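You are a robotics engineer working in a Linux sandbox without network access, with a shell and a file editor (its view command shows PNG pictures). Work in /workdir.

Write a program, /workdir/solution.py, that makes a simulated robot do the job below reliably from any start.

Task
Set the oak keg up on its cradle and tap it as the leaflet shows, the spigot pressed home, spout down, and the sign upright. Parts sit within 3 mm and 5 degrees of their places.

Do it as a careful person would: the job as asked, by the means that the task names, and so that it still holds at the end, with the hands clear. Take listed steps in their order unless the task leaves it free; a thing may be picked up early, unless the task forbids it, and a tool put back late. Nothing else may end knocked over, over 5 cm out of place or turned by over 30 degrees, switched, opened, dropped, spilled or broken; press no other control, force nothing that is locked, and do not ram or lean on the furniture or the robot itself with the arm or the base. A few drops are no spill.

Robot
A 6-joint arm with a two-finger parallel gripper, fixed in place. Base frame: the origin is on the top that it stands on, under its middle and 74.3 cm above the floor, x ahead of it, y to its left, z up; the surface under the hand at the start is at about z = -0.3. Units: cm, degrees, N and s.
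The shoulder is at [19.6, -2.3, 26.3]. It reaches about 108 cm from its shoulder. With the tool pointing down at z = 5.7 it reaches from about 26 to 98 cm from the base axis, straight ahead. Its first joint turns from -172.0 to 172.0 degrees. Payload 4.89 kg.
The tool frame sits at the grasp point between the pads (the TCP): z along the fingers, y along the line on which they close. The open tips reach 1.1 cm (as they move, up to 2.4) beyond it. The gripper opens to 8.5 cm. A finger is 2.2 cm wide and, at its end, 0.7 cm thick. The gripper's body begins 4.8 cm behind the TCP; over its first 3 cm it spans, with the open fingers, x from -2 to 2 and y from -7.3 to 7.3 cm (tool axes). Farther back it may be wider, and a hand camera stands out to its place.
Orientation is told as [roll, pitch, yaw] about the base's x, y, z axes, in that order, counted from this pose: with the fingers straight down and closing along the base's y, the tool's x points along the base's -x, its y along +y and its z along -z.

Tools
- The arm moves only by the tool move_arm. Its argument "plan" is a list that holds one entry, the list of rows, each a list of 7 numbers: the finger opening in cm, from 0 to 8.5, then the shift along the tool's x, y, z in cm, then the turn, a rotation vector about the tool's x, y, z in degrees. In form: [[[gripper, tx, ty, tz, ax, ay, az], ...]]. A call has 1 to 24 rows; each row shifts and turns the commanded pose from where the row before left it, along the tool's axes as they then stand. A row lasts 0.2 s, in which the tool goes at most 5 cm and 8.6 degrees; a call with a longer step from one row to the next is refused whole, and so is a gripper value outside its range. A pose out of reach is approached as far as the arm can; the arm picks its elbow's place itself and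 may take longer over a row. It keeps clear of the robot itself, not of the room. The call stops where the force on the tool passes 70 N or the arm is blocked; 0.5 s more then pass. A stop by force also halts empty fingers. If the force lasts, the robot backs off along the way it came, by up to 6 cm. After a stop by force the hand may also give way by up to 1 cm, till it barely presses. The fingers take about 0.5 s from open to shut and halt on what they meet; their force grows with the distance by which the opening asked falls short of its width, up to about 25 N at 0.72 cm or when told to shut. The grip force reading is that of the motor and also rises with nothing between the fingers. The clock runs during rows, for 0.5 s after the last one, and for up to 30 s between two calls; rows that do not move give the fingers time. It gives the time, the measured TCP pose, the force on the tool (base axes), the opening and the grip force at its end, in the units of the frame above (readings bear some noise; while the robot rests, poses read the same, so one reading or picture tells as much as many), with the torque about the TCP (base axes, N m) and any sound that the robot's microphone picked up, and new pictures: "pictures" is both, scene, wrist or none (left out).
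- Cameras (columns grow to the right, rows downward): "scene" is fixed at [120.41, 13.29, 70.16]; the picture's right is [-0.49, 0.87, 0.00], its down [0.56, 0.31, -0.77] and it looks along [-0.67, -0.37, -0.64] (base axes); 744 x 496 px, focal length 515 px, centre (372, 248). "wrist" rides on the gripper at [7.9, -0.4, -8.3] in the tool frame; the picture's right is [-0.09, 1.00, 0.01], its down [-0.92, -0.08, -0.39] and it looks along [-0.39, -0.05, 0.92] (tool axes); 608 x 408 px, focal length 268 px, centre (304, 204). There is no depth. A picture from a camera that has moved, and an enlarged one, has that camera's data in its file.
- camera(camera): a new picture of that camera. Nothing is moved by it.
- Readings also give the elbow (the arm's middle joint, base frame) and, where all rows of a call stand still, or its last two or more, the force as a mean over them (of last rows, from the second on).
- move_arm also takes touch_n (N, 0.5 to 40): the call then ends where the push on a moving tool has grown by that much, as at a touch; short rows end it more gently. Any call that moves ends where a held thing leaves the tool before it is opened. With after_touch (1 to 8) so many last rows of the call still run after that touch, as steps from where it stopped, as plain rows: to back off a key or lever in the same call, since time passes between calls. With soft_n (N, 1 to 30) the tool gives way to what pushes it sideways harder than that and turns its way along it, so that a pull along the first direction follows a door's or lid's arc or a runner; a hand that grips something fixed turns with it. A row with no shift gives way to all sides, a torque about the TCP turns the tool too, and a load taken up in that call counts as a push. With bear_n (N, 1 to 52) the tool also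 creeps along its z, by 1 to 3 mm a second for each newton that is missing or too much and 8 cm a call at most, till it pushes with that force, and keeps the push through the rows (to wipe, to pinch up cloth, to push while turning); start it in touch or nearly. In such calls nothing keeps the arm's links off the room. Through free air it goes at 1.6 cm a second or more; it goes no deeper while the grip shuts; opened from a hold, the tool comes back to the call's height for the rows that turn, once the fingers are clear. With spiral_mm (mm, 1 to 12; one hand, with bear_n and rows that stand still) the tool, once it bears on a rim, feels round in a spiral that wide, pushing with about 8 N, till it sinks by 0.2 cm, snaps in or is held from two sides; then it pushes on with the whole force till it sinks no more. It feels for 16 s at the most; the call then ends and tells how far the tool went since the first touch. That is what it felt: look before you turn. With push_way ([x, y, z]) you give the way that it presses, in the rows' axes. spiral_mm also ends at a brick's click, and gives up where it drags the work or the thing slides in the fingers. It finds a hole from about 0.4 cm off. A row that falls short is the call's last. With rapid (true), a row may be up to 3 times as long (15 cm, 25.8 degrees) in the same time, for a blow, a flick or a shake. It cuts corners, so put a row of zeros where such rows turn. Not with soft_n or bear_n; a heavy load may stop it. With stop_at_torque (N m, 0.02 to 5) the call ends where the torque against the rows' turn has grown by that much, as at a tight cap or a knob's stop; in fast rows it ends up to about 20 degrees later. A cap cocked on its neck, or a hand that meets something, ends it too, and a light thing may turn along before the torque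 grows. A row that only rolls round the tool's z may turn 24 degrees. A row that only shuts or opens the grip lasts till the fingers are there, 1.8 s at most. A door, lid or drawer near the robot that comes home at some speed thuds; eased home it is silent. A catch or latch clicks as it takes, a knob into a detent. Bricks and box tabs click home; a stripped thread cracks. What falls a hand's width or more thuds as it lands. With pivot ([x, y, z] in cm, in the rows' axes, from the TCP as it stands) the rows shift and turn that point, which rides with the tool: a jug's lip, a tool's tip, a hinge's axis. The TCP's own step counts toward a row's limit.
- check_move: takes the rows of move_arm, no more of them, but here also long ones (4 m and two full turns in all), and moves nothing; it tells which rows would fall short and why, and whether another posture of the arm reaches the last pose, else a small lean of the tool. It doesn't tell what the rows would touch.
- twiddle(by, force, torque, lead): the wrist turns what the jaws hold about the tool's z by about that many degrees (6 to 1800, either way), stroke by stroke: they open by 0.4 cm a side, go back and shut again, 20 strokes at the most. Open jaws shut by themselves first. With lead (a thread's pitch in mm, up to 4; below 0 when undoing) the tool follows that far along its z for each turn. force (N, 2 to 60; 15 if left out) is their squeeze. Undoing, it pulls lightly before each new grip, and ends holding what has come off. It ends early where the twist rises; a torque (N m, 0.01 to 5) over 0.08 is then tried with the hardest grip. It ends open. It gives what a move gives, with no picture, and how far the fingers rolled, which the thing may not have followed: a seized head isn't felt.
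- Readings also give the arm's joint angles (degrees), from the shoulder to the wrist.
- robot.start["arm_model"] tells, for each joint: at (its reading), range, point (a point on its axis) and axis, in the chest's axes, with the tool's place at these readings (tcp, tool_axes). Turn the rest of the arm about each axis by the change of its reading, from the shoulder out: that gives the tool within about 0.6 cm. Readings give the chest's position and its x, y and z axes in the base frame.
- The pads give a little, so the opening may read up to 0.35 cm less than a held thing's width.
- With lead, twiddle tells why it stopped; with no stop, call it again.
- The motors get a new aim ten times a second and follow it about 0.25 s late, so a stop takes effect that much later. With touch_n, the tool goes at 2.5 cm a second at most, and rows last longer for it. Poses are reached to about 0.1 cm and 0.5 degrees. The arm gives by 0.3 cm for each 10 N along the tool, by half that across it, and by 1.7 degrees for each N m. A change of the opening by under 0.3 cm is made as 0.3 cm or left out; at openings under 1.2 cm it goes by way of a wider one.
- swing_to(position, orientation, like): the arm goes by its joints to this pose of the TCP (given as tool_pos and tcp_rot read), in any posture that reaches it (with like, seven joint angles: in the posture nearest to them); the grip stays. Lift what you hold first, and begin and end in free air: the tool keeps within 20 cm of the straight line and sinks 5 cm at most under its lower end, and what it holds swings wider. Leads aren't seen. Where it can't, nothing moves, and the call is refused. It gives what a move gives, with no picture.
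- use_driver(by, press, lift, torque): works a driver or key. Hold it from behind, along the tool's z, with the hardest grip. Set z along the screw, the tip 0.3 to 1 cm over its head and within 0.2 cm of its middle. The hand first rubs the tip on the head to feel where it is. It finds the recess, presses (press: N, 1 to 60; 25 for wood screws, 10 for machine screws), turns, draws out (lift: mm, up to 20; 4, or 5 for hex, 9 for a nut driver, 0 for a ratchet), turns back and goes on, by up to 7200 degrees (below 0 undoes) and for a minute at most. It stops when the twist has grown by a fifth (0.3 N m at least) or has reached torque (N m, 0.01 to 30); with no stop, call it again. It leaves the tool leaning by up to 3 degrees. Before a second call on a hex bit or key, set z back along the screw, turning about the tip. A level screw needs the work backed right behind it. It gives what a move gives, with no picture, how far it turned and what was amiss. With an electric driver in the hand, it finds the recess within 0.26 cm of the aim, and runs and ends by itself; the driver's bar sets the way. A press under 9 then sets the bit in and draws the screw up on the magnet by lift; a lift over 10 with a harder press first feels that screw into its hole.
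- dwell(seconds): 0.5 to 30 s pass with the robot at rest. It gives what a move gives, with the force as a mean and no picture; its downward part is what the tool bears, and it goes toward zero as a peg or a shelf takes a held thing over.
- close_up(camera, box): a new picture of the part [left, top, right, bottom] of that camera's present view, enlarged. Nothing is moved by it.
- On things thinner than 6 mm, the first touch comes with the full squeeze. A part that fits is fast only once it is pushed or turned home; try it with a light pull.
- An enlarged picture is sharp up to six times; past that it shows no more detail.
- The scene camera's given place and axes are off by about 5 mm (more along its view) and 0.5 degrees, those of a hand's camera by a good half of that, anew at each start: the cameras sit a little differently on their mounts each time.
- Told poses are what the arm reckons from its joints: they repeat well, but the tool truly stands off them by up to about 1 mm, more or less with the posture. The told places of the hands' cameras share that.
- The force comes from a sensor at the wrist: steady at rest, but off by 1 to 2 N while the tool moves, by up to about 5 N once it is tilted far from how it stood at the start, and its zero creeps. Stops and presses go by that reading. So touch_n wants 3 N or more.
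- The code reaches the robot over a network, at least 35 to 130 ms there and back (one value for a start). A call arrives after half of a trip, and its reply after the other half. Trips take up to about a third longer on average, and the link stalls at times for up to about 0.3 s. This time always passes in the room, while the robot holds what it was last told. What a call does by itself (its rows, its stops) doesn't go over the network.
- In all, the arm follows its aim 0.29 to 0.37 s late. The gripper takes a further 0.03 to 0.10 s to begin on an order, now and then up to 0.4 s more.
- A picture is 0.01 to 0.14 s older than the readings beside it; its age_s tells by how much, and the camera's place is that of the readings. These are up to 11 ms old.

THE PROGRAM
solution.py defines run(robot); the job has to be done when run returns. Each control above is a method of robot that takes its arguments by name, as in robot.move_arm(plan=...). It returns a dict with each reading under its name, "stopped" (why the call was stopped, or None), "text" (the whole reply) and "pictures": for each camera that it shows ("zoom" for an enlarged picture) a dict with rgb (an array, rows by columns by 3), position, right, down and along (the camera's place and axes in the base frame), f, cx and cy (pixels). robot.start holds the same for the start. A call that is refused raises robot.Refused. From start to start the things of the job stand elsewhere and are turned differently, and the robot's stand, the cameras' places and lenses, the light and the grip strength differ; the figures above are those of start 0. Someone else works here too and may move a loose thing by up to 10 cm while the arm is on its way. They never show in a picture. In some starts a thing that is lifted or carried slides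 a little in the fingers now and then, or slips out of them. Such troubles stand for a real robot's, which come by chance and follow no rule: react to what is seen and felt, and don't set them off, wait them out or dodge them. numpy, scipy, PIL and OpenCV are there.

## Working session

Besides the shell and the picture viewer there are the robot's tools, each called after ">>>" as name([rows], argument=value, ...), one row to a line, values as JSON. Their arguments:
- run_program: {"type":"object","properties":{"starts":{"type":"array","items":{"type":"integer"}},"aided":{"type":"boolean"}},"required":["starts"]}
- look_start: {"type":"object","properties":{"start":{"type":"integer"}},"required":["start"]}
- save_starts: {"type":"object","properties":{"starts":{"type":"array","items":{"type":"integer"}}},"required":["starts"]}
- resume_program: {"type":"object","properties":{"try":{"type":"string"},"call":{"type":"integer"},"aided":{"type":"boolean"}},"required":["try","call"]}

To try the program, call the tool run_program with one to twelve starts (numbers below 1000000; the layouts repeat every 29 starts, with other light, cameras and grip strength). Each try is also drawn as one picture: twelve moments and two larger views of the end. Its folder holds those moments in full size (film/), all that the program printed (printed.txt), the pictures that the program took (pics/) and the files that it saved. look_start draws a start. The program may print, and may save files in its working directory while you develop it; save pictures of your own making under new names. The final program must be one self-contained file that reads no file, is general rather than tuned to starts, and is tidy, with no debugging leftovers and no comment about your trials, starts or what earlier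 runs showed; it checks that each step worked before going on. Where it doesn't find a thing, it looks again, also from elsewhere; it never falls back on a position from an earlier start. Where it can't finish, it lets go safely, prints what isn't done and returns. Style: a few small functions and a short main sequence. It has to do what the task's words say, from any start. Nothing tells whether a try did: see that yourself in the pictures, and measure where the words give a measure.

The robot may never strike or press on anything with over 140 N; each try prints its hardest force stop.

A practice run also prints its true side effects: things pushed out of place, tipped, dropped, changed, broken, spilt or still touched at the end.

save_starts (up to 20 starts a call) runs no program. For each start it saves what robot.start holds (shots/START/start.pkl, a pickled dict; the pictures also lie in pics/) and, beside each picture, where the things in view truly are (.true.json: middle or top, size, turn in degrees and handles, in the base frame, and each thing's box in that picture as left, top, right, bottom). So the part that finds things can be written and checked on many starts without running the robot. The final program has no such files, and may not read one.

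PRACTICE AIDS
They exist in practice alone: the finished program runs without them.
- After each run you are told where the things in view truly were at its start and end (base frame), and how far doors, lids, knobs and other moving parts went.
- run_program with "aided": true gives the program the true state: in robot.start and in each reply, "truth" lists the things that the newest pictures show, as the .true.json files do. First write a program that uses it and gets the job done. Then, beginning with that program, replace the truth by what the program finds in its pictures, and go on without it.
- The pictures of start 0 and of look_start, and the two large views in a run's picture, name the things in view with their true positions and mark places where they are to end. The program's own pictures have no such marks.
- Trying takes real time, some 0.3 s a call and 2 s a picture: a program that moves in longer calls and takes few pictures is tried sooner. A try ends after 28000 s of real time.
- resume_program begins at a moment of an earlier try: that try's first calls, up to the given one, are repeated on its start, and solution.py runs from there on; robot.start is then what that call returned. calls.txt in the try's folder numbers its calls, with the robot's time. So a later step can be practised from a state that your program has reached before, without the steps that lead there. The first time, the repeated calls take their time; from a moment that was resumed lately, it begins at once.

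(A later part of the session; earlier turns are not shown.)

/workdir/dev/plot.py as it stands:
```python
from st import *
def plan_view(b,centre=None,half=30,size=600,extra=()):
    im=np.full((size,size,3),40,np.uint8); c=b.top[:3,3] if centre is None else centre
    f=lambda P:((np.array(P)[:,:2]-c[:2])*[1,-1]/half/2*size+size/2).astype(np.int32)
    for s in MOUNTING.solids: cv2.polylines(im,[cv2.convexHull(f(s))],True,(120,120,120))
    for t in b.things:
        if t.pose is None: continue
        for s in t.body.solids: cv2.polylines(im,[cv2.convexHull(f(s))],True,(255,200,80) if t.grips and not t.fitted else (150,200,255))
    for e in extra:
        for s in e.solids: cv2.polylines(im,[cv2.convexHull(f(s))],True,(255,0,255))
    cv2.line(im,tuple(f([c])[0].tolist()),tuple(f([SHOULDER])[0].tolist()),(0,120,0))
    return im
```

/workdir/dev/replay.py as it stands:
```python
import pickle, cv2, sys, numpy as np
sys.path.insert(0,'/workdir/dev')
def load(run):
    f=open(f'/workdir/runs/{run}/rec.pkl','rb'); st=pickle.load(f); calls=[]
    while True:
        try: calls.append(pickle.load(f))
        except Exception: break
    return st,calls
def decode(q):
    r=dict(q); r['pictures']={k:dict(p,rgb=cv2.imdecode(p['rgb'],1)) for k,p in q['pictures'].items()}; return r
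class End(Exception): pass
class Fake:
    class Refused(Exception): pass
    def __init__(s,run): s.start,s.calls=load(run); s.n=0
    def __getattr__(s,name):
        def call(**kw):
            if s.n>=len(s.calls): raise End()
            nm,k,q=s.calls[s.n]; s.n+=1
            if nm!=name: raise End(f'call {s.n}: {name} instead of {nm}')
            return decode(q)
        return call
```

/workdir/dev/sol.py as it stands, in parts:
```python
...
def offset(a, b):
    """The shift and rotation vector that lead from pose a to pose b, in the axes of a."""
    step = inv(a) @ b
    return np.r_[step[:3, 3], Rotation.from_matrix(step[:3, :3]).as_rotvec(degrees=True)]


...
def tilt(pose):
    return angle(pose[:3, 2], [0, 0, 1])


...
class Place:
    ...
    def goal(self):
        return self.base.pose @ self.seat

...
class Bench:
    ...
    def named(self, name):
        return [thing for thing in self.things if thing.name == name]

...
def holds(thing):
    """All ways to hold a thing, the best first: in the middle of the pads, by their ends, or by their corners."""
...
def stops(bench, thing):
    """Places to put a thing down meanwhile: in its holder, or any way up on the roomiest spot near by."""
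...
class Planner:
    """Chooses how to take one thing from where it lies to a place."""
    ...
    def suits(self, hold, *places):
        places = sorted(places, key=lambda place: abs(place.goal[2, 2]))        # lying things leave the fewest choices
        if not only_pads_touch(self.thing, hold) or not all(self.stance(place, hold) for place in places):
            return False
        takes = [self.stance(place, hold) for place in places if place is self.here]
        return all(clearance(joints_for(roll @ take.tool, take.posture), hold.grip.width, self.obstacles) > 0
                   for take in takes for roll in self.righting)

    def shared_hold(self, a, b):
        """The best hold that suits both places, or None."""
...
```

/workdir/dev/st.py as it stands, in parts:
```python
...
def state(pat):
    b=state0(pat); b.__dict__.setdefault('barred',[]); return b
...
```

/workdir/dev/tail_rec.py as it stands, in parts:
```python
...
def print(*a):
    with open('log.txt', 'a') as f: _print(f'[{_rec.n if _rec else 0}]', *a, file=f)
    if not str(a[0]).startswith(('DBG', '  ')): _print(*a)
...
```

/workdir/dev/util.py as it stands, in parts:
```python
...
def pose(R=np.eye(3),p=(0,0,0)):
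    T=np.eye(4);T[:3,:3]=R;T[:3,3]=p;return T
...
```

```bash
cd /workdir && W=200 ./L 045_start39 | head -60; cat src/60_bench.py src/70_finding.py
```

```text
[262] ==== rail False
[269] seen rail [-0.32 0.18 -0.21 4.05 1.26 -1.84] 0.08
[291] found rail [8] 0.87 [94.53 -12.75 0.38] 89.9
[295] neighbour rail 0.84
[295] neighbour spigot 0.83
[296] before handle [-0.08 -0.98 -0.14 -10.42 -12.14 36.51] 0.61 lean 0 cost 15 20
[296] the handle is not where it was
[304] seen handle [0.15 -0.13 0.24 -6.03 -4.47 17.05] 0.27
[328] found handle [4] 0.88 [84.03 -5.76 0.56] 97.9
[328] ==== rail [-1.96 38.74 106.74]
[328] no grip takes the rail to its place
[330] final keg [1.04 25.27 1.62] True
[330] final rail [-1.96 38.74 106.74] True
[330] final rail [-0.79 29.55 83.35] True
[330] final saddle [-1.94 48.16 72.98] True
[330] final saddle [-1.94 29.07 48.59] True
[330] final spigot [-22.61 47.57 4.67] True
[330] final sign [-0.43 38.47 0.21] True
[330] final dish [-0.81 15.11 0.39] True
[330] final bung [-13.51 19.65 2.11] True
[330] final peg [-1.07 41.5 0.72] True
[330] final handle [-3.99 7.23 101.09] True
[330] Not fitted: rail, rail, saddle, saddle, dish, keg, spigot, handle, bung, peg, sign
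[330] real 99 s, robot 66 s, cpu 34
# ---------------------------------------------------------------- knowing the bench

UP = np.array([0.0, 0.0, 1.0])
RESTING = [0.3, 0.3, 0.1, 1, 1, 4]          # spreads for a thing on a known level surface,
FREE = [0.3, 0.3, 0.3, 3, 3, 3]             # for one that may lie any way,
UNMOVED = [0.2, 0.2, 0.03, 0.3, 0.3, 2]     # for one that has been measured,
FITTED = [0.1, 0.1, 0.05, 1, 1, 1]          # for one that sits in its place,
IN_HAND = [0.1, 0.04, 0.1, 0.7, 2, 0.7]     # and, in the axes of the tool, for one between the pads
TIGHT = 20                                  # the push beyond which a fit counts as tight
HOVER = 2.2                                 # how far before its place a carried thing halts
TALLEST = 27                                # the height of the leaflet on its easel
BENCH_HALF, WALL_Y = (64, 42), 39           # the bench round the board, and where the wall's sills begin


def slanted(azimuth, slant):
    return (turn(z=azimuth) @ turn(y=slant))[:3, 2]


class Bench:
    """Where everything is, and moves of the arm among it."""

    def __init__(self, robot):
        self.arm = Arm(robot)
        self.things, self.held, self.held_width = [], None, 0
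        self.hold, self.hold_agreed = None, 1       # the held thing's pose in the tool frame, and how well it was last seen so
        self.scale = 0.965          # the kit's size against its models
        self.scene_doubt = 1.0      # how far off the scene camera's views may be
        self.headroom = 0           # how tall the things may be that are not yet found
        self.barred = []            # tool poses that the arm has failed to get to

    @property
    def board(self):
        return self.things[0]

    @property
    def top(self):
        """The frame on the bench's top under the board."""
        return self.on_board(z=-BOARD_THICKNESS)

    @property
    def level(self):
        return self.board.pose[2, 3] - BOARD_THICKNESS * self.scale if self.things else 0

    def on_board(self, x=0.0, y=0.0, z=0.0):
        return self.board.pose @ scaled(shift(x, y, z), self.scale)

    def spot(self, pose, *how):
        """The place for a thing at a fixed pose, reached from above."""
        return Place(self.board, inv(self.board.pose) @ pose, *how)

    def named(self, name):
        return [thing for thing in self.things if thing.name == name]

    def holder_seats(self, thing):
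        """The thing's pose in its holder, or that of a holder under the thing that comes in it."""
        pairs = [(one, holder, scaled(KINDS[one.name].holder[1], self.scale))
                 for one in self.things for holder in self.things if holder.name in KINDS[one.name].holder[:1]]
        return ([holder.pose @ seat for one, holder, seat in pairs if one is thing and holder.known]
                + [one.pose @ inv(seat) for one, holder, seat in pairs if holder is thing and one.known])

    def riders(self, base):
        """The things that are fitted on a part, and those on them."""
        on_it = [thing for thing in self.things if thing.fitted and thing.place.base is base and base.grips]
        return [one for thing in on_it for one in [thing] + self.riders(thing)]

    def over_board(self, thing):
        return self.board.body.gap(thing.body.corners * [1, 1, 0] + self.board.middle * UP, 1) < 0

    def unsunk(self, thing, pose):
        """The pose, raised where the pictures make the thing seem sunk into the bench or the board."""
        floors = np.array([self.level, self.board.pose[2, 3]] if self.over_board(thing) else [self.level])
        depths = floors - apply(pose, thing.shape.corners)[:, 2].min()
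        return shift(z=depths[depths < 0.5].max(initial=0)) @ pose

    def loose(self):
        return [thing for thing in self.things if thing.grips and thing.known and not thing.fitted]

    def bodies(self, *but):
        """The things that stand about; one that is missed counts where it was till it has been sought."""
        but += self.held, *self.riders(self.held)
        there = [thing for thing in self.things if thing.pose is not None and not thing.sought and thing not in but]
        return sum((thing.body for thing in there), MOUNTING)

    def obstacles(self, *but):
        top = block((-200, 200), (-200, 200), (-10, self.headroom))
        if not self.things:
            return MOUNTING + top
        return self.bodies(*but) + (top + block((-200, 200), (WALL_Y, 200), (0, 150))).moved(self.top)

    def room(self):
        """A function that tells the clearance of the robot and of what it holds; low over the bench it counts less."""
        obstacles = self.obstacles()
        load = apply(self.hold, self.held.shape.skin) if self.held else np.array([[0, 0, 2.0]])
        opening = self.arm.width if self.held else max(self.arm.width, self.arm.opening)
        return lambda joints: min(clearance(joints, opening, obstacles, load),
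                                  1.2 + 0.18 * (apply(tool_at(joints), load)[:, 2].min() - self.level))

    def travel(self, tool, posture=1, tries=3):
        """Go to a tool pose by a clear way, halting where the wrist has to have turned over; tell whether it got there."""
        arm = self.arm
        turning = posture * arm.joints[4] < 0
        for way in itertools.islice(routes(arm.joints, joints_for(tool, posture), self.room()), 5):
            poses = [tool_at(joints) for joints in way if not turning or posture * joints[4] < 20]
            if arm.allows(poses):
                stopped = arm.follow(poses)
                self.check_hold()
                if stopped:
                    raise Trouble(f'the arm was stopped: {stopped}')
                return not turning or tries > 0 and self.travel(tool, posture, tries - 1)
        return False

    def approach(self, posture, before, tool, after):
        """Travel to the pose before a tool pose; that is barred unless the arm can go on through it."""
        if self.travel(before, posture) and self.arm.allows([tool, after]):
            return True
        self.barred.append(tool)
        return False

    def bars(self, tool):
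        return any(norm(offset(barred, tool) / [3, 3, 3, 15, 15, 15]) < 1 for barred in self.barred[-8:])

    def keep_above(self, headroom):
        """Rise over things up to that height, wherever they may be, and stay there from now on."""
        rise = self.level + headroom + 6 - self.arm.aim[2, 3]
        if rise > 0 and not self.travel(shift(z=rise) @ self.arm.aim):
            self.face(55 * slanted(heading(self.arm.aim[:3, 3]), 90), distance=headroom + 18)
        self.headroom = headroom

    def lose_held(self):
        """Count the held thing as lost under the hand: where it was taken, in its place, or on the bench."""
        thing, self.held = self.held, None
        held = self.arm.tool @ self.hold
        under = [pose for pose in (thing.pose, thing.place.goal) if norm((held - pose)[:2, 3]) < 2]
        fall = (under + [shift(*held[:2, 3], self.level) @ thing.rests[0]])[0] @ inv(thing.pose)
        for one in self.riders(thing) + [thing]:
            one.pose, one.known, one.fitted = fall @ one.pose, False, False

    def check_hold(self):
        """Notice when the fingers have closed further than the held thing lets them."""
        thing = self.held
        if thing and self.arm.width < self.held_width - 0.45:
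            self.lose_held()
            raise Trouble(f'the {thing.name} has slipped out')

    def face(self, point, side=UP, distance=25.0, roll=None, screen=Shape()):
        """Bring the hand camera to where it sees the point from about that side; tell whether it got there."""
        now, options = self.arm.joints, []
        leans = [(0, 0)] + [(azimuth, lean) for lean in (18, 36, 54) for azimuth in range(0, 360, 30)]
        for (azimuth, lean), yaw, aside in itertools.product(leans, range(0, 360, 30), (4, 20)):
            tool = turn(*np.cross(UP, slanted(azimuth, 90)) * lean) @ turn(z=yaw) @ DOWN
            sight = (tool @ turn(y=-aside))[:3, 2]
            for far in (1, 1.3) if angle(-sight, side) < 45 else ():
                pose = shift(*(point - far * distance * sight - apply(tool, self.arm.lens[:3, 3]))) @ tool
                joints = joints_for(pose)
                if leeway(joints).min() > 0:
                    cost = angle(-sight, side) + 0.15 * lean + 50 * (far - 1) + 0.08 * np.abs(joints - now).sum()
                    options.append((cost + (0 if roll is None else 0.4 * abs(joints[5] - roll)), pose))
        room = self.room()
        poses = (pose for _, pose in sorted(options, key=lambda option: option[0])
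                 if not screen.hides((pose @ self.arm.lens)[:3, 3], point[None])[0] and room(joints_for(pose)) > 2)
        return any(self.travel(pose) for pose in itertools.islice(poses, 8))


# ---------------------------------------------------------------- finding things

COARSE, FINE = 0.4, 0.2         # the pitches of reliefs for large and for small things

# From where the board is measured: azimuth from the robot's side, slant, height, and roll of the wrist.
HIGH_STATIONS = [(0, 0, 42, 0), (0, 0, 42, 120), (100, 35, 42, 90), (0, 40, 42, 0), (-100, 35, 42, -90), (180, 20, 42, -120)]
LOW_STATIONS = [(0, 15, 22, -100), (0, 0, 22, 60)]

# Things whose ends differ by an opening alone: its rim, the way that it faces, and the move that swaps the ends.
OPENINGS = {'keg': (TAP_HOLE, (0, -1, 0), turn(z=180)), 'dish': (DISH_RIM, UP, shift(*DISH_RIM.middle) @ turn(x=180))}


def sight_board(bench, views, near=None):
    """The board's pose in the views, wherever it is or near a pose, and its agreement."""
    shape = KINDS['board'].shape.moved(scale=bench.scale)
    if near is None:
        found = Relief(views, shift(45), 60, 100, 0.5).candidates(shape, shift(z=1), range(0, 360, 3), 4)
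    else:
        relief = Relief(views, near, 20, 22, 0.25)
        found = [one for z in np.arange(-4, 4.1, 0.5) for one in relief.candidates(shape, shift(z=z), (-2, -1, 0, 1, 2), 1)]
    spread, reach = ([1, 1, 0.5, 0.1, 0.1, 2], 0.8) if near is None else ([1, 1, 1, 1, 1, 1], 0.4)
    fits = [fit_pose(shape, views, pose, spread, reach) for _, pose in sorted(found, key=lambda one: -one[0])[:4]]
    return max(fits, key=lambda fit: fit[1], default=(None, 0))


def levelled(pose, z=None):
    return shift(*pose[:2, 3], pose[2, 3] if z is None else z) @ turn(z=heading(pose[:3, 0]))


def find_board(bench):
    """The board's rough pose, proposed by the scene camera or else by the hand camera, and confirmed from above."""
    def outlooks():
        yield [bench.arm.look(camera='scene')]
        for azimuth in 0, -45, 45, -90, 90:
            if bench.face(SHOULDER * [1, 1, 0] + 55 * slanted(azimuth, 90), distance=55):
                yield [bench.arm.look()]
                yield [bench.arm.look(camera='scene')]

    for views in outlooks():
        pose, agreed = sight_board(bench, views)
        if agreed > 0.3 and bench.face(levelled(pose, 1)[:3, 3], distance=43):
            pose, agreed = sight_board(bench, [bench.arm.look()], levelled(pose, 1))
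            if agreed > 0.55:
                return levelled(pose, 1)
    raise Trouble('the board was not found')


def calibrate(bench, stations, earlier=()):
    """Measure the board's pose, the kit's size and how the hand camera sits; return the sightings of the board."""
    rough, arm, sightings = bench.board.pose, bench.arm, list(earlier)
    corners = grid((-11, 11), (-15, 10), [0]).reshape(-1, 3)
    middle, front = apply(rough, corners.mean(0)), heading(SHOULDER - rough[:3, 3])
    for azimuth, slant, height, roll in stations:
        if bench.face(middle, slanted(front + azimuth, slant), height / np.cos(np.radians(slant)), roll):
            view = arm.look(apply(rough, corners))
            pose, agreed = sight_board(bench, [view], rough)
            if agreed > 0.55:
                sightings.append((view, apply(inv(view.pose) @ pose, corners * bench.scale)))
    if len(sightings) < 4:
        raise Trouble('the board could not be measured')

    def misses(x):
        board = apply(rough @ shift(*x[:3]) @ turn(z=x[3]), corners * (bench.scale + x[4]))
        pairs = [(apply(inv(view.told @ nudge(x[5:])), board), seen) for view, seen in sightings]
        angles = np.ravel([a[:, :2] / a[:, 2:] - b[:, :2] / b[:, 2:] for a, b in pairs])
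        return np.r_[angles / 0.001, x[5:] / 0.5]

    x = least_squares(misses, np.zeros(11), loss='soft_l1').x
    print('DBG calib', len(sightings), x.round(3), np.abs(misses(x)).max(), bench.scale + x[4])
    bench.scale += x[4]
    bench.things[0] = Thing('board', bench.scale, rough @ shift(*x[:3]) @ turn(z=x[3]))
    arm.mounts['wrist'] = nudge(x[5:])
    return sightings


def calibrate_scene(bench, views):
    """Measure how the scene camera sits, by its views of the board."""
    board, told, screen = bench.board, views[0].told, bench.bodies(bench.board)
    for aside in sorted(itertools.product(np.linspace(-3.5, 3.5, 11), repeat=2), key=norm):
        pose, agreed = fit_pose(board.shape, views, shift(*told[:3, :2] @ aside) @ board.pose, [0.5] * 6, 0.6, screen)
        if agreed > LIKELY:
            pose, agreed = fit_pose(board.shape, views, pose, [0.5] * 6, 0.4, screen)
        if agreed > SURE:
            print('DBG scene', offset(board.pose, pose).round(2), agreed, np.round(aside, 1))
            bench.arm.mounts['scene'], bench.scene_doubt = inv(told) @ board.pose @ inv(pose) @ told, 0.12
            return


def fly_over(bench, side=UP):
    """Views of the whole bench."""
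    spots = [(x, y) for y, xs in ((-14, (-44, -22, 0, 22, 44)), (14, (44, 22, 0, -22, -44))) for x in xs]
    views = []
    for x, y in spots:
        spot = bench.top @ shift(x, y)
        if bench.face(spot[:3, 3], side, 43 / side[2]):
            views += [bench.arm.look(), bench.arm.look(apply(spot, circle(14, 0).edges[:, :3]))]
    return views
< truncated lines 285-296 >
... = min(thing.shape.gap(apply(inv(pose) @ other.pose, other.shape.skin), 1), other.body.gap(middle, 1))
        return depth < -0.35 and fit_pose(other.shape, thing.views, other.pose, UNMOVED, 0.2)[1] > 0.3

    skin, middle = apply(pose, thing.shape.skin), apply(pose, [thing.shape.middle])
    light = [other for other in bench.loose() if other is not thing and other.name not in OPENINGS]
    height = skin[:, 2].min() - bench.level
    return (height > -0.5 and min(height, bench.bodies(thing).gap(skin, 1)) < 0.9 and not any(map(clashes, light))
            and bench.bodies(thing, *light, *bench.named('dish')).gap(middle, 1) > -0.35)


def distinct(thing, found, count):
    """The fittest of the scored poses that differ from each other."""
    scores, poses = [], []
    for score, pose in sorted(found, key=lambda one: -one[0]):
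        if all(norm(thing.likeness(pose, other) - other) > 0.7 for other in poses):
            scores.append(score)
            poses.append(pose)
    middles = np.reshape([apply(pose, thing.shape.middle) for pose in poses], (-1, 3))
    return [(scores[i], poses[i]) for i in fittest(np.array(scores), middles, count)]


def level_candidates(bench, thing, relief, rest):
    """Scored poses of a thing in one of its rests, on the bench or on a fixture."""
    supports = [other for other in bench.things if other.floors and other.known]
    floors = [(0, ~relief.footprint(sum((support.body for support in supports), Shape())))]
    floors += [(z, relief.footprint(support.body)) for support in supports for z in support.floors if thing.grips]
    step, upright = min(15, np.degrees(2.2 * relief.pitch / thing.shape.radius)), rest[2, 2] > 0.99
    yaws = np.arange(0, (thing.repeat or 1) if abs(rest[2, 2]) > 0.99 else 360, step)
    found = [one for z, where in floors if where.any() and (upright or z in (0, bench.board.floors[-1]))
             for one in relief.candidates(thing.shape, shift(z=z) @ rest, yaws, 25, where)]
    others = bench.bodies(thing, *supports)
    found = [(score, pose) for score, pose in found if others.gap(apply(pose, thing.shape.skin), 1) > -0.35]
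    return distinct(thing, found, 8 if upright else 4)


def proposals(bench, thing, relief, rests):
    """Poses at which the relief's views seem to show the thing, with their merits, the best first."""
    found = [(0.6, pose, UNMOVED) for pose in bench.holder_seats(thing)]
    found += [(*one, RESTING) for rest in rests for one in level_candidates(bench, thing, relief, rest)]
    if len(rests) > 1 and max(relief.size) < 300:       # a patch can be searched in all attitudes
        found += [(*one, FREE) for one in distinct(thing, tumbled(thing.shape, relief), 20)]
    screen, others, fits = bench.bodies(thing), bench.bodies(thing, *[one for one in bench.things if one.floors]), []
    for score, pose, spread in found:
        views = sharpest(relief.views, apply(pose, thing.shape.middle), others)
        fitted, agreed = fit_pose(thing.shape, views, pose, spread, 0.4, screen)
        fits += [(score * agreed ** 2, one) for one in (fitted, pose)]
    return sorted(fits, key=lambda fit: -fit[0])


def close_ups(bench, things):
    """A view of each thing from where the camera is; over the board, they are set right by the board's edges."""
    board, views = bench.board, [bench.arm.look(thing.body.corners) for thing in things]
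    pose, agreed = board.pose, 0
    if bench.over_board(things[0]):
        pose, agreed = fit_pose(board.shape, [bench.arm.look(board.body.corners)], board.pose, [0.07, 0.07, 0.03, 0, 0, 0.1],
                                0.25, bench.bodies(board))
        print('DBG   register', offset(board.pose, pose).round(2), round(agreed, 2))
    for view in views:
        view.pose, view.doubt = board.pose @ inv(pose) @ view.pose if agreed > LIKELY else view.pose, 0.06
    return views


def look_closely(bench, things):
    """Give each of the things its views from two sides of the first, other ones each time."""
    first, seen = things[0], []
    front, heights = heading(SHOULDER - first.middle) + 35 * first.looks, first.body.corners[:, 2]
    crown = np.r_[first.middle[:2], heights.max() - 0.3 * np.ptp(heights)]
    screen = bench.bodies(first, *bench.riders(first))
    for azimuth in 50, -50, 140, -140:
        if len(seen) < 2 and bench.face(crown, slanted(front + azimuth, 38), 19 + first.shape.radius, screen=screen):
            seen.append(close_ups(bench, things))
    for number, thing in enumerate(things):
        thing.views = [views[number] for views in seen]


def find_neck(bench, keg):
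    """The keg's pose, rolled about its axis to where its neck shows, from its sides if need be."""
    neck, screen = NECK.moved(scale=bench.scale) + Shape(keg.shape.solids[:1]), bench.bodies(keg)
    pose, agreed = refit(keg.shape, keg.views, keg.pose, FREE, screen)

    def rolled(roll):
        return fit_pose(neck, keg.views, pose @ turn(y=roll), [0.1, 0.05, 0.05, 0.2, 3, 0.2], 0.4, screen, pose @ turn(y=roll))

    print('DBG   neck', round(agreed, 2), round(rolled(0)[1], 2))
    if agreed < DOUBTFUL or rolled(0)[1] > LIKELY:
        return pose
    for side in 90, -90:
        if bench.face(pose[:3, 3], slanted(heading(pose[:3, 1]) + side, 55), 34):
            keg.views += close_ups(bench, [keg])
    print('DBG   necks', [(roll, round(float(rolled(roll)[1]), 2)) for roll in range(0, 360, 5) if rolled(roll)[1] > 0.3])
    return max(map(rolled, range(0, 360, 5)), key=lambda fit: fit[1])[0]


def inspect(bench, thing, others=()):
    """Measure a thing's pose from close by, and check on that occasion that other things have stayed put."""
    look_closely(bench, [thing, *others])
    for other in others:
        pose, agreed = fit_pose(other.shape, other.views, other.pose, FITTED, 0.3, bench.bodies(other))
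        print('DBG   also', other.name, offset(other.pose, pose).round(2), round(agreed, 2))
        moved = norm(apply(pose - other.pose, other.shape.middle)) > 0.25 or angle(pose[:3, 2], other.pose[:3, 2]) > 4
        other.known = agreed > DOUBTFUL and not moved
        other.pose = pose if other.known and agreed > SURE else other.pose
    guess = find_neck(bench, thing) if thing.name == 'keg' else thing.pose
    pose, agreed = refit(thing.shape, thing.views, guess, FREE, bench.bodies(thing))
    print('DBG   seen', thing.name, offset(thing.pose, pose).round(2), round(agreed, 2))
    thing.known = agreed > (LIKELY if norm(apply(pose - thing.pose, thing.shape.middle)) < 0.7 else SURE)
    thing.pose, thing.looks = (pose, 0) if thing.known else (thing.pose, thing.looks + 1)
    return thing.known


def find_opening(bench, thing, rim, facing, swap):
    """Turn the thing's pose end for end if its opening is at the other end."""
    rim = rim.moved(scale=bench.scale)

    def shows(pose):
        outward = pose[:3, :3] @ facing
        if outward[2] < -0.7 or not bench.face(apply(pose, rim.middle), UP + outward, 26):
            return 0.3
        view = bench.arm.look(apply(pose, rim.corners))
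        return refit(rim, [view], pose, [0.1, 0.1, 0.1, 0, 0, 0], bench.bodies(thing))[1]

    agreed = shows(thing.pose)
    print('DBG opening', agreed)
    if agreed < LIKELY and shows(thing.pose @ swap) > agreed + 0.1:
        thing.pose = thing.pose @ swap


def find_top_edge(sign):
    """Note the lettering of the standing sign; later, turn its pose over if the lettering is upside down."""
    middle = shift(*sign.shape.middle)
    view = min(sign.views, key=lambda view: abs(abs(angle(view.pose[:3, 3] - sign.middle, sign.pose[:3, 1]) - 90) - 90))
    side = np.sign((view.pose[:3, 3] - sign.middle) @ sign.pose[:3, 1])
    points = grid(side * np.linspace(-2.4, 2.4, 48), [0.3 * side], np.linspace(-1.5, 1.5, 30))[:, 0]
    letters = cv2.blur(read(view.tones, view.project(apply(sign.pose @ middle, points))).sum(2), (3, 3))
    if sign.lettering is None:
        sign.lettering = letters - letters[::-1, ::-1]
    if (letters * sign.lettering).sum() < 0:
        sign.pose = sign.pose @ middle @ turn(y=180) @ inv(middle)


def examine(bench, thing, guesses, wide_views):
    """Look closely at one spot; return the agreement, pose and views of the guess or other pose that fits best."""
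    def best_of(guesses, spread):
        fits = [fit_pose(thing.shape, thing.views, guess, spread, 0.4, bench.bodies(thing)) for guess in guesses]
        fits = [(agreed - 0.03 * (tilt(pose) > 20), pose) for pose, agreed in fits if could_rest(bench, thing, pose)]
        return max(fits, key=lambda fit: fit[0], default=(0, thing.pose))

    thing.pose = guesses[0]
    look_closely(bench, [thing])
    agreed, pose = best_of([find_neck(bench, thing)] if thing.name == 'keg' else guesses, RESTING)
    print('DBG found', thing.name, [len(guesses)], round(agreed, 2), apply(pose, thing.shape.middle).round(2), round(tilt(pose), 1))
    if agreed < SURE and thing.grips and thing.views:
        views = thing.views + sharpest(wide_views, thing.middle, Shape(), 3)
        relief = relief_of(bench, views, 0.06 + 0.015 * thing.shape.radius, thing.middle, 3 + thing.shape.radius)
        other = best_of([pose for _, pose in distinct(thing, tumbled(thing.shape, relief), 20)], FREE)
        print('DBG tumbled', thing.name, round(other[0], 2), apply(other[1], thing.shape.middle).round(2), round(tilt(other[1]), 1))
        agreed, pose = other if other[0] > max(agreed, LIKELY) + 0.05 else (agreed, pose)
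    return agreed, pose, thing.views


def find(bench, thing, relief, rests):
    """Go through the proposals for a thing till a close look confirms one; those at one spot share that look."""
    last, seen = thing.pose, []
    found = proposals(bench, thing, relief, rests)
    left = [pose for merit, pose in found[:24] if merit > max(0.03, 0.4 * found[0][0])]
    while left and len(seen) < 4 and all(agreed < SURE for agreed, *_ in seen):
        here = np.array([norm(apply(pose - left[0], thing.shape.middle)) < 2 for pose in left])
        seen.append(examine(bench, thing, list(itertools.compress(left, here)), relief.views))
        left = list(itertools.compress(left, ~here))
    agreed, pose, thing.views = max(seen, key=lambda one: one[0], default=(0, None, []))
    thing.known = agreed > LIKELY
    thing.pose = pose if thing.known else last
    if thing.known and thing.name in OPENINGS:
        find_opening(bench, thing, *OPENINGS[thing.name])
    if thing.known and thing.name == 'sign':
        find_top_edge(thing)
    if thing.known and any(norm(apply(seat - pose, thing.shape.middle)) < 0.6 for seat in bench.holder_seats(thing)):
        thing.home = thing.pose
    return thing.known


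def look_around(bench, point, first):
    """Views of the bench round a point, from above and from three sides."""
    spot, views = shift(*point[:2], bench.level), []
    for side in [UP] + [slanted(first + azimuth, 28) for azimuth in (0, 120, 240)]:
        if bench.face(spot[:3, 3], side, 38):
            views += [bench.arm.look(), bench.arm.look(apply(spot, circle(12, 0).edges[:, :3]))]
    return views


def relief_of(bench, views, pitch, patch=None, half=24):
    """The relief of the bench or of a patch of it, with what is known blanked; the keg may be in front of anything low."""
    known = [thing for thing in bench.things if thing.known and (pitch < COARSE or thing.name == 'leaflet')]
    screen = sum((Shape(edges=thing.body.edges) if thing.floors else thing.body for thing in known), MOUNTING + TRUNK)
    if patch is None:
        return Relief(views, bench.top, *BENCH_HALF, pitch, screen)
    return Relief(views, shift(*patch[:2], bench.level), half, half, pitch, screen)


def new_reliefs(bench, pitch, spots=(), rounds=3):
    """Reliefs from new views, round the spots and all over the bench, in each round from other sides."""
    front = heading(-bench.top[:3, 1])
    for azimuth in (0, 70, -70)[:rounds]:
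        for spot in spots:
            yield relief_of(bench, look_around(bench, spot, front + azimuth), pitch, spot)
        yield relief_of(bench, fly_over(bench, slanted(front + azimuth, 25)), pitch)


def find_again(bench, thing, rests, rounds=3):
    """Search for a thing where it was last or else on the fixtures, and all over the bench; tell whether it was found."""
    headroom, seen = bench.headroom, thing.pose is not None
    spots = [thing.middle] if seen else [one.middle for one in bench.things if one.floors and one.known and thing.grips]

    def still_there():
        return seen and inspect(bench, thing)

    try:
        bench.keep_above(max(headroom, np.ptp(thing.shape.corners[:, 2]) + 4))
        reliefs = new_reliefs(bench, COARSE if thing.name == 'keg' else FINE, spots, rounds)
        return still_there() or any(find(bench, thing, relief, rests) or still_there() for relief in reliefs)
    finally:
        bench.headroom = headroom


def find_leaflet(bench, relief):
    """The leaflet, which is the tallest thing on the bench and has a size of its own."""
    for relief in itertools.chain([relief], new_reliefs(bench, COARSE)):
        found = [(merit, size, pose) for size in (0.94, 0.965, 0.99)
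                 for merit, pose in proposals(bench, Thing('leaflet', size), relief, [np.eye(4)])]
        merit, size, pose = max(found, key=lambda one: one[0], default=(0, 0, None))
        print('DBG leaflet', np.round(sorted(-one[0] for one in found)[:8], 3), size, Thing('leaflet', size, pose).middle.round(1))
        if merit > 0.04:
            return Thing('leaflet', size, pose)
    raise GiveUp('the leaflet was not found')


def survey(bench):
    """Find everything on the bench: first the board, then what is tall, then the rest."""
    bench.keep_above(TALLEST)
    bench.things = [Thing('board', bench.scale, find_board(bench))]
    sightings = calibrate(bench, HIGH_STATIONS)
    views = fly_over(bench)
    from_afar = bench.arm.look(bench.board.body.corners, 'scene')
    relief = relief_of(bench, views, COARSE)
    bench.things.append(find_leaflet(bench, relief))
    bench.headroom, keg, on_chock = 16, Thing('keg', bench.scale), [shift(z=CHOCK_Z * bench.scale)]
    bench.things.append(keg)
    if not find(bench, keg, relief, on_chock) and not find_again(bench, keg, on_chock):
        raise GiveUp('the keg was not found')
    bench.things.append(Thing('chock', bench.scale, levelled(keg.pose, bench.level)))
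    bench.headroom, keg.home = 8, keg.pose
    views += [view for view, _ in calibrate(bench, LOW_STATIONS, sightings)]
    for view in views:
        view.pose = view.told @ bench.arm.mounts['wrist']
    for names in ('rack', 'rail', 'rail', 'saddle', 'saddle', 'stand', 'spigot', 'sign'), ('dish', 'bung', 'peg', 'handle'):
        relief = relief_of(bench, views, FINE)
        for name in names:
            bench.things.append(Thing(name, bench.scale))
            find(bench, bench.things[-1], relief, bench.things[-1].rests[:1])
    calibrate_scene(bench, [from_afar, bench.arm.look(bench.board.body.corners, 'scene')])
    bench.headroom = 0
```

View /workdir/runs/045_start39/film.png

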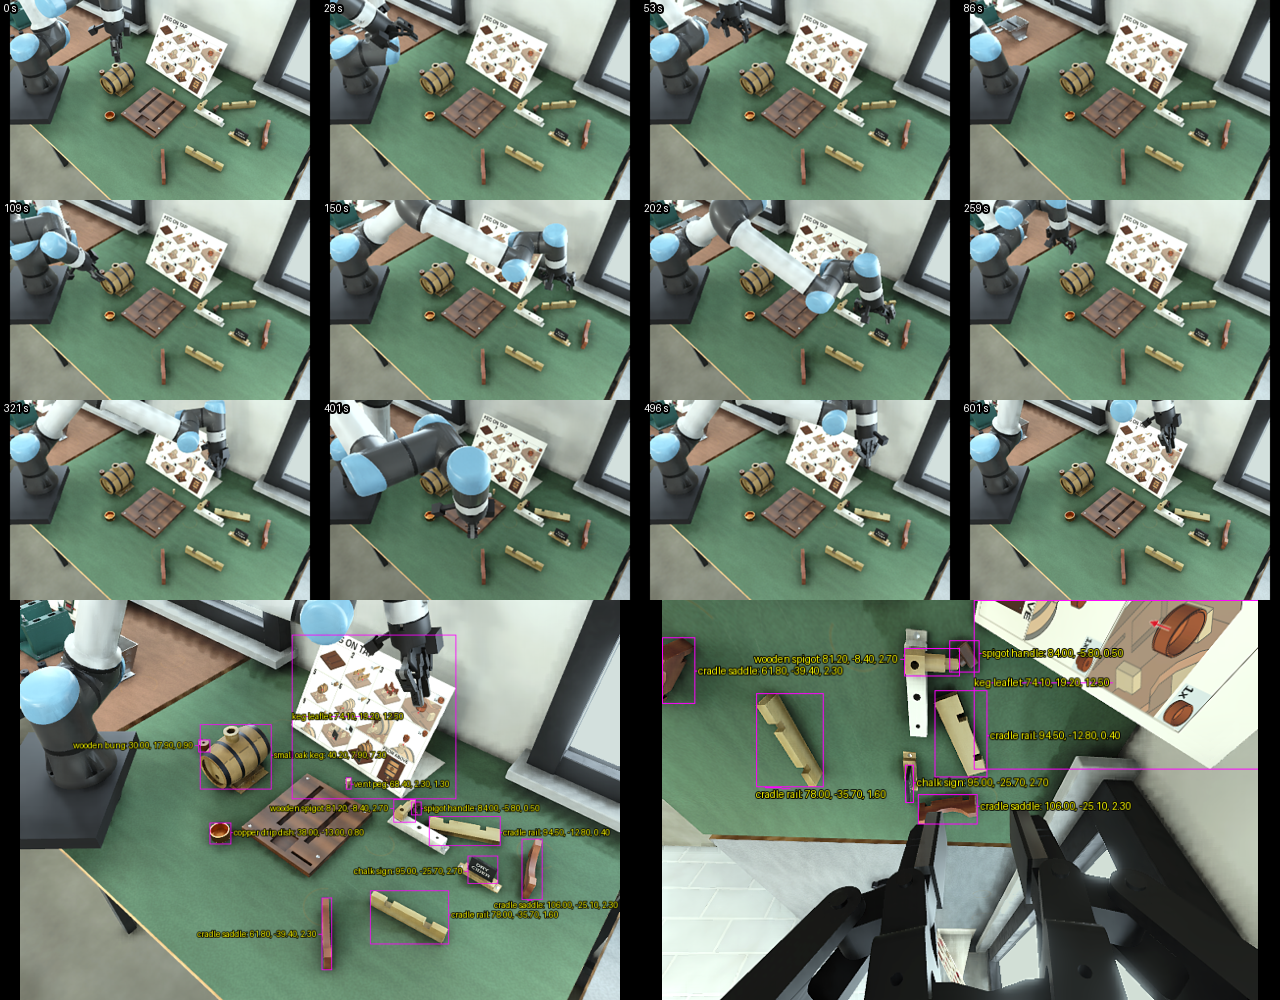

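```bash
cd /workdir && cat dev/nogrip.py; sed -n 1,200p src/20_kit.py; ls runs/045_start39/*.pkl
```

```text
# nogrip.py names starts n : the share of fallen poses that no hold takes
from plan_falls import *
from plot import plan_view
from util import tile
def fallen(b,th,rng):
    while True:
        k=rng.choice(np.arange(1,len(th.rests)),p=np.r_[3,np.ones(len(th.rests)-2)]/(len(th.rests)+1))
        if abs(tilt(th.rests[k])-130)<1: continue
        p=th.was[:3,3]+rng.random()*(th.place.goal[:3,3]-th.was[:3,3])+rng.normal(size=3)*5
        pose=shift(*p[:2],b.level)@turn(z=rng.random()*360)@th.rests[k]; d=slanted(rng.random()*360,90)*0.1; O=b.bodies(th)
        for i in range(150):
            q=shift(*d*i)@pose
            if b.board.body.gap(apply(q,[th.shape.middle])*[1,1,0]+b.board.middle*UP,1)<0: q=shift(z=1.6*b.scale+0.02)@q
            if O.gap(apply(q,th.shape.skin),2)>0.01:
                if abs((inv(b.top)@q)[1,3])<25 and not O.hides(q[:3,3]+[0,0,900],apply(q,th.shape.corners),-0.7).any(): return q,k
                break
if __name__=='__main__':
  ims=[]
  for name in sys.argv[1].split(','):
    bad=[];n=0;t=time.time()
    for s in eval(sys.argv[2]):
        b,th=setup(s,name); rng=np.random.default_rng(s)
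        for i in range(int(sys.argv[3])):
            th.pose,k=fallen(b,th,rng); P=Planner(b,th); n+=1
            if not any(P.suits(h,P.here) for h in holds(th)) and not ('shove_plan' in globals() and shove_plan(b,th)):
                bad.append(f'{s}.{i}r{k}'); im=plan_view(b,th.middle,12,250,[th.body]); cv2.putText(im,f'{name} {bad[-1]}',(3,14),0,.5,(255,255,255)); ims.append(im)
        holds.cache_clear(); only_pads_touch.cache_clear()
    print(name,len(bad),'of',n,*bad,f'{time.time()-t:.0f}s',flush=True)
  if ims: tile(ims[:35],7,'/workdir/tmp/'+(sys.argv[4:] or ['a'])[0]+'.png')
# ---------------------------------------------------------------- the kit, at its largest size

@dataclass
class Grip:
    """A place for the pads: a frame whose y they close along, the width there, how far the tips go past it."""
    frame: np.ndarray
    width: float
    depth: float
    cost: float = 0


@dataclass
class Kind:
    """A thing as it stands when fitted, z up. It looks the same after a turn by repeat (0 if it is round)."""
    shape: Shape
    repeat: int = 360
    grips: tuple = ()
    falls: tuple = ()       # the turns by which it may come to lie otherwise than upright
    floors: tuple = ()      # the heights over the bench at which parts stand on it or in it
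    holder: tuple = ()      # the holder that it comes in and its seat there,
    stands: bool = True     # and whether it stays upright without one


ALONG_Y = turn(x=-90)
BOARD_THICKNESS, SLOT_DEPTH, CHOCK_Z = 1.6, 0.8, 6.65
RAIL_X, SADDLE_Y, SADDLE_Z, TAP_Y, SIGN_AT = 4.5, 4.5, 0.4, -11.25, (6.8, -12.8)
KEG_Z, HEAD_Y, TAP_Z, NECK_TOP = 9.07, -7.25, -2.42, 8.6
STAVE = [(5.98, 2.41), (5.86, 3.41), (5.35, 6.81), (5.05, 8.17)]
KEG_DIP = 0.33          # how far the keg's front sinks for each cm that it slides back on its saddles
TAP_HOLE = circle(0.725, HEAD_Y).moved(shift(z=TAP_Z) @ ALONG_Y)
NECK = lathe((1.755, 5.6), (1.755, 8.14)) + lathe((2.005, 8.14), (2.005, NECK_TOP), rims=[0, 1]) + circle(1.14, NECK_TOP)
DISH_RIM = circle(2.16, 2.37)
ON_SIDE, ON_END, ON_HEAD, TOPPLING = (90, 0, 0), (0, 90, 0), (180, 0, 0), (130, 0, 0)
MAKESHIFT = 150         # the cost of a grip that only serves to get a thing out of a corner

KINDS = {
    'board': Kind(
        block((-11, 11), (-15, 10), (-BOARD_THICKNESS, 0)) + rectangle(0, -2.5, 0, 11, 12.5, 0.5)
        + rectangle(0, -2.5, -BOARD_THICKNESS, 11, 12.5, 1) + rectangle(0, TAP_Y, 0, 2.525, 2.525)
        + rectangle(RAIL_X, 0, 0, 0.755, 8.575) + rectangle(-RAIL_X, 0, 0, 0.755, 8.575)
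        + rectangle(*SIGN_AT, 0, 3.075, 0.35), floors=(BOARD_THICKNESS - SLOT_DEPTH, BOARD_THICKNESS)),
    'leaflet': Kind(
        Shape([np.array([(x, y, z) for x in (-20.9, 20.9) for y, z in ((0, 0), (0, 0.3), (15.1, 26.4), (19.2, 0))])])
        + rectangle(0, -15.05, 0, 20.9, 15.05, 1).moved(shift(z=0.3) @ turn(x=-120))),
    'chock': Kind(block((-5.9, 5.9), (-5.2, 5.2), (0, 0.6)) + block((-4.6, 4.6), (-5.2, 5.2), (0, 2.2))),
    'rack': Kind(
        plank(1.4, (-7, 7, 0, 2.8, 2.8), (7, 8.2, 0, 0.3, 0.3)) + circle(0.55, 2.8)
        + circle(0.38, 2.8).moved(shift(5)), floors=(1.15,)),
    'stand': Kind(plank(1.2, (-4, 4, 0, 1.4, 1.4), (4, 5.2, 0, 0.3, 0.3)), 180, floors=(0.4,)),
    'rail': Kind(
        plank(0.705, (-3.75, 3.75, 0, 4, 4), (3.75, 5.26, 0, 2.6, 2.6), (5.26, 8.51, 0, 4, 4)), 180,
        [Grip(shift(x, 0, 3), 1.4, 0.9, 5 * abs(x)) for x in (0, -2.5, 2.5, -7, 7)]
        + [Grip(shift(x, 0, 2) @ ALONG_Y, 4.0, 0.45, 40 + abs(x)) for x in (0, -7, 7)], (ON_SIDE, ON_END, ON_HEAD)),
    'saddle': Kind(
        plank(0.705, (-1.15, 1.15, 0, 3, 3), (1.15, 3.26, 0, 3, 3.88), (3.26, 3.75, 0, 3.88, 4.38),
              (3.75, 4.85, 1.4, 4.38, 5.5), (4.85, 5.26, 1.4, 5.5, 5.5), (5.26, 6.61, 0, 5.5, 5.5)), 180,
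        [Grip(shift(x, 0, z), 1.4, 1.0, 6 * abs(x)) for x, z in ((0, 1.9), (-2, 2.2), (2, 2.2), (-5.3, 4), (5.3, 4))]
        + [Grip(shift(x, 0, 2.75) @ ALONG_Y, 5.5, 0.45, 40) for x in (-5.8, 5.8)], (ON_SIDE, ON_END, ON_HEAD)),
    'dish': Kind(
        lathe((2.39, 0), (2.405, 2.37), rims=[0, 1]) + DISH_RIM, 0,
        [Grip(shift(z=z), 4.8, 0.85, cost) for z, cost in ((2, 0), (1.2, 30), (0.4, 30))]
        + [Grip(shift(1.6, 0, 1.185) @ ALONG_Y, 2.37, 0.7, MAKESHIFT)], (ON_SIDE, ON_HEAD)),
    'keg': Kind(
        (lathe(*[(r, -y) for r, y in STAVE[::-1]], (6.02, 0), *STAVE, rims=[0, 1, 2, 3, 5, 6, 7, 8])
         + circle(4.1, 8.26) + circle(4.1, -8.26)).moved(ALONG_Y) + NECK, 360,
        [Grip(shift(z=8.3) @ turn(z=yaw), 4.0, 1.3, 0.1 * abs(yaw)) for yaw in range(-90, 90, 15)],
        ((0, 120, 0), (0, -120, 0), ON_SIDE, (-90, 0, 0)), holder=('chock', shift(z=CHOCK_Z)), stands=False),
    'spigot': Kind(
        plank(1.305, (-1.205, 1.205, -1.18, 1.2, 1.2)) + circle(0.54, 1.2) + lathe((0.55, -2.8), (0.55, -1.2), rims=[0])
        + (lathe((1.055, 1.3), (1.055, 3.92), (0.92, 4.05), rims=[0, 1])
           + lathe((0.675, 4.05), (0.675, 5.68), (0.54, 5.82), rims=[0, 2])).moved(ALONG_Y), 360,
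        [Grip(turn(z=90), 2.4, 0.6), Grip(shift(y=2.26), 7.12, 0.6, 40), Grip(shift(z=-0.8) @ ALONG_Y, 4.0, 0.6, MAKESHIFT)]
        + [Grip(shift(y=y) @ turn(y=roll) @ turn(z=90), width, 0.5, MAKESHIFT)
           for y, width in ((2.7, 2.11), (5.4, 1.35)) for roll in (0, 90)],
        (ON_END, (0, -90, 0), (0, 180, 0), ON_SIDE), holder=('rack', shift(-5.5, 0, 4)), stands=False),
    'handle': Kind(
        lathe((0.47, 0), (0.47, 1.77), rims=[0]) + lathe((0.8, 1.77), (0.8, 2.43), rims=[0, 1])
        + rounded_block((-1.695, 1.695), (-0.59, 0.59), (2.5, 4.1), 0.27), 180,
        [Grip(shift(z=3.3), 1.2, 0.6), Grip(shift(z=3.3) @ turn(z=90), 3.4, 1.0, 5), Grip(shift(z=2.05) @ ALONG_Y, 4.1, 0.4, MAKESHIFT)]
        + [Grip(shift(z=0.5) @ turn(z=yaw), 0.94, 0.3, MAKESHIFT) for yaw in (0, 90)],
        ((98, 0, 0), (0, 66, 0), ON_END, ON_HEAD, TOPPLING)),
    'bung': Kind(
        lathe((0.88, 0), (1.0, 0.12), (1.0, 1), rims=[1]) + lathe((1.505, 1), (1.505, 2.6), rims=[0, 1])
        + circle(0.33, 0) + circle(0.47, 2.6), 0,
        [Grip(shift(z=1.9), 3.0, 0.6), Grip(shift(z=1.3) @ ALONG_Y, 2.6, 0.6, MAKESHIFT)], (ON_SIDE, (58, 0, 0), ON_HEAD)),
    'peg': Kind(
        lathe((0.305, 0), (0.305, 1.6), rims=[0]) + lathe((0.705, 1.6), (0.705, 3.2), (0.5, 3.4), rims=[0, 1, 2]), 0,
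        [Grip(shift(z=2.5), 1.4, 0.6), Grip(shift(z=1.7) @ ALONG_Y, 3.4, 0.5, MAKESHIFT), Grip(shift(z=0.3), 0.61, 0.5, MAKESHIFT)],
        (ON_SIDE, ON_HEAD, TOPPLING)),
    'sign': Kind(
        plank(0.3, (-3, 3, 0, 5.5, 5.5)), 180,
        [Grip(shift(x, 0, 4.3), 0.6, 0.9, 10 * abs(x)) for x in (0, -1.8, 1.8)]
        + [Grip(shift(z=2.75), 0.6, 0.9, 30), Grip(shift(z=4.3) @ turn(z=90), 6.0, 0.9, 40)]
        + [Grip(shift(x, 0, 2.75) @ ALONG_Y, 5.5, 0.9, 40) for x in (-1.8, 1.8)],
        (ON_SIDE, ON_END, ON_HEAD), holder=('stand', shift(z=0.4))),
}


def scaled(pose, scale):
    return shift(*(pose[:3, 3] * (scale - 1))) @ pose


class Thing:
    """One thing on the bench, at the kit's size."""

    def __init__(self, name, scale, pose=None):
        kind = KINDS[name]
        self.name, self.pose, self.repeat = name, pose, kind.repeat
        self.known = pose is not None
        self.home, self.place = None, None          # its pose in its holder, and where it is to go
        self.fitted, self.sought, self.tries = False, False, 0
        self.views, self.looks, self.lettering = [], 0, None
        self.shape = kind.shape.moved(scale=scale)
        self.grips = [Grip(scaled(grip.frame, scale), grip.width * scale, grip.depth * scale, grip.cost)
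                      for grip in kind.grips]
        self.floors = [z * scale for z in kind.floors]
        self.spins = np.array([turn(z=yaw) for yaw in range(0, 360, self.repeat or 15)])
        self.rests = [self.resting(turn(*fall)) for fall in ((0, 0, 0), *kind.falls)]

    @property
    def body(self):
        return self.shape.moved(self.pose)

    @property
    def middle(self):
        return apply(self.pose, self.shape.middle)

    def resting(self, attitude):
        """Its pose in this attitude on a floor, with its middle over the origin."""
        x, y, _ = apply(attitude, self.shape.middle)
        return shift(-x, -y, -apply(attitude, self.shape.corners)[:, 2].min()) @ attitude

    def likenesses(self, pose):
        """The poses in which it looks as in this one; those of a round thing begin with its y axis level."""
        return pose @ turn(z=0 if self.repeat else heading(pose[2])) @ self.spins

    def likeness(self, pose, near):
        """The one of them that is nearest to another pose."""
        yaw = heading((inv(pose) @ near)[:3, 0])
        return pose @ turn(z=round(yaw / self.repeat) * self.repeat if self.repeat else yaw)


@dataclass
class Place:
    """Where a thing goes: its seat on a base, how far it enters there, with what push and along which way."""
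    base: Thing
    seat: np.ndarray
    entry: float = 0
    push: float = 0
    inward: tuple = (0, 0, -1)
    mark: Shape = None      # what to aim by, where the base's own edges are hidden

    @property
    def goal(self):
        return self.base.pose @ self.seat

    @property
    def way(self):
        return self.base.pose[:3, :3] @ self.inward

    def miss(self, thing):
        """How far the thing is short of this place or, where it can slide, off along it; how far in all; by what angle."""
        goal = thing.likeness(self.goal, thing.pose)
        off = apply(goal - thing.pose, thing.shape.middle)
        return off @ self.way if self.push else abs(off @ goal[:3, 1]), norm(off), norm(offset(goal, thing.pose)[3:])


runs/045_start39/rec.pkl
runs/045_start39/state_262_rail.pkl
runs/045_start39/state_328_rail.pkl
```

```bash
cd /workdir && cat dev/st.py | head -40; cat > tmp/t1.py <<'E'
from st import *
from plot import plan_view
from util import tile
import pickle
b=state('045_start39',328) if True else None
th=b.named('rail')[0]
print(th.pose.round(2), b.level, offset(np.eye(4),th.pose))
P=Planner(b,th)
ok=[h for h in holds(th) if P.suits(h,P.here)]
print(len(ok),[(round(h.grip.width,1),h.grip.frame[0,3].round(1),round(h.cost)) for h in ok[:20]])
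im=plan_view(b,th.middle,16,600,[th.body]); cv2.imwrite('/workdir/tmp/a.png',im)
ms=stops(b,th)
for s in ms: print(round(tilt(s.goal)), s.goal[:3,3].round(0), bool(P.shared_hold(P.here,s)), bool(P.shared_hold(th.place,s)))
E
./P tmp/t1.py
```

```text
# helpers: load a state dump with the current sol classes
import pickle, sys, glob, numpy as np
sys.path.insert(0,'/workdir/dev')
import sol
from sol import *
from replay import *
np.set_printoptions(precision=2,suppress=True,linewidth=200)
class U(pickle.Unpickler):
    def find_class(s,m,n):
        if hasattr(sol,n) and not m.startswith(('numpy','builtins')): return getattr(sol,n)
        return super().find_class(m,n)
def state(pat):
    b=state0(pat); b.__dict__.setdefault('barred',[]); return b
def state0(pat):
    f=sorted(glob.glob('/workdir/runs/'+pat))[-1]; return U(open(f,'rb')).load()
def terms(joints,opening,obstacles,most=9):
    tool=tool_at(joints); points=apply(tool,hand_shape(round(opening,1)).skin); upper_arm,forearm,wrist=link_points(joints)
    apart=lambda a,b: norm(a[:,None]-b,axis=2).min()
    d=dict(lee=leeway(joints).min(),hand=obstacles.gap(points,most),arm=obstacles.gap(np.r_[forearm,wrist],most+5)-5,mount=MOUNTING.gap(upper_arm,most+6)-6,tr=TRUNK.gap(points,most),trw=TRUNK.gap(wrist,most+5)-5,uh=apart(upper_arm,points[::20])-8,uw=apart(upper_arm,wrist)-10,fh=apart(forearm,points[::20])-4.5)
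    return {k:round(float(v),2) for k,v in d.items() if v<2.5}
def views_of(b,calls,n0,n1,base=0):
    V=[]
    for n in range(base+1,n1+1):
        nm,kw,r=calls[n-base-1]
        if nm=='move_arm': b.arm.reading=r
        if n>=n0 and r['pictures'] and kw.get('camera')=='wrist': V.append(b.arm.view(list(decode(r)['pictures'].values())[0]))
    return V

def draw(view,shape,poses,screen=Shape(),half=None,size=400):
    c=view.project(apply(poses[0],shape.middle)); h=(half or shape.radius*1.3)*view.focal/norm(view.pose[:3,3]-apply(poses[0],shape.middle)); k=size/(2*h)
    im=cv2.warpAffine(view.rgb,np.array([[k,0,k*(h-c[0]+.5)-.5],[0,k,k*(h-c[1]+.5)-.5]]),(size,size),flags=cv2.INTER_CUBIC)
    for pose,col in zip(poses,[(0,255,255),(255,0,255),(255,255,0)]):
        for u in view.project(apply(pose,visible_edges(shape,view,pose,screen)[:,:3])): cv2.circle(im,tuple((((u-c+h)*k-.5)*16).astype(int).tolist()),12,col,-1,cv2.LINE_AA,4)
    return imTraceback (most recent call last):
  File "/workdir/tmp/t1.py", line 5, in <module>
    b=state('045_start39',328) if True else None
      ~~~~~^^^^^^^^^^^^^^^^^^^
TypeError: state() takes 1 positional argument but 2 were given
```

```bash
cd /workdir && sed -i "s#b=state('045_start39',328) if True else None#b=state('045_start39/state_328_rail.pkl')#" tmp/t1.py && ./P tmp/t1.py
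```

```text
[[ -0.96  -0.     0.27  94.02]
 [  0.27  -0.     0.96 -14.56]
 [ -0.     1.     0.     0.39]
 [  0.     0.     0.     1.  ]] -0.2746863072293546 [ 94.018 -14.557   0.393  16.323 118.738 118.962]
0 []
0 [37. 35. -0.] False True
0 [37. 35. -0.] False True
90 [39. 37.  0.] False False
90 [36. 37.  0.] False False
90 [36. 34.  0.] False False
90 [39. 34.  0.] False False
90 [36. 37.  8.] False True
90 [36. 34.  8.] False True
90 [39. 34.  8.] False True
90 [39. 37.  8.] False True
180 [37. 35.  3.] False False
180 [37. 35.  3.] False False
```

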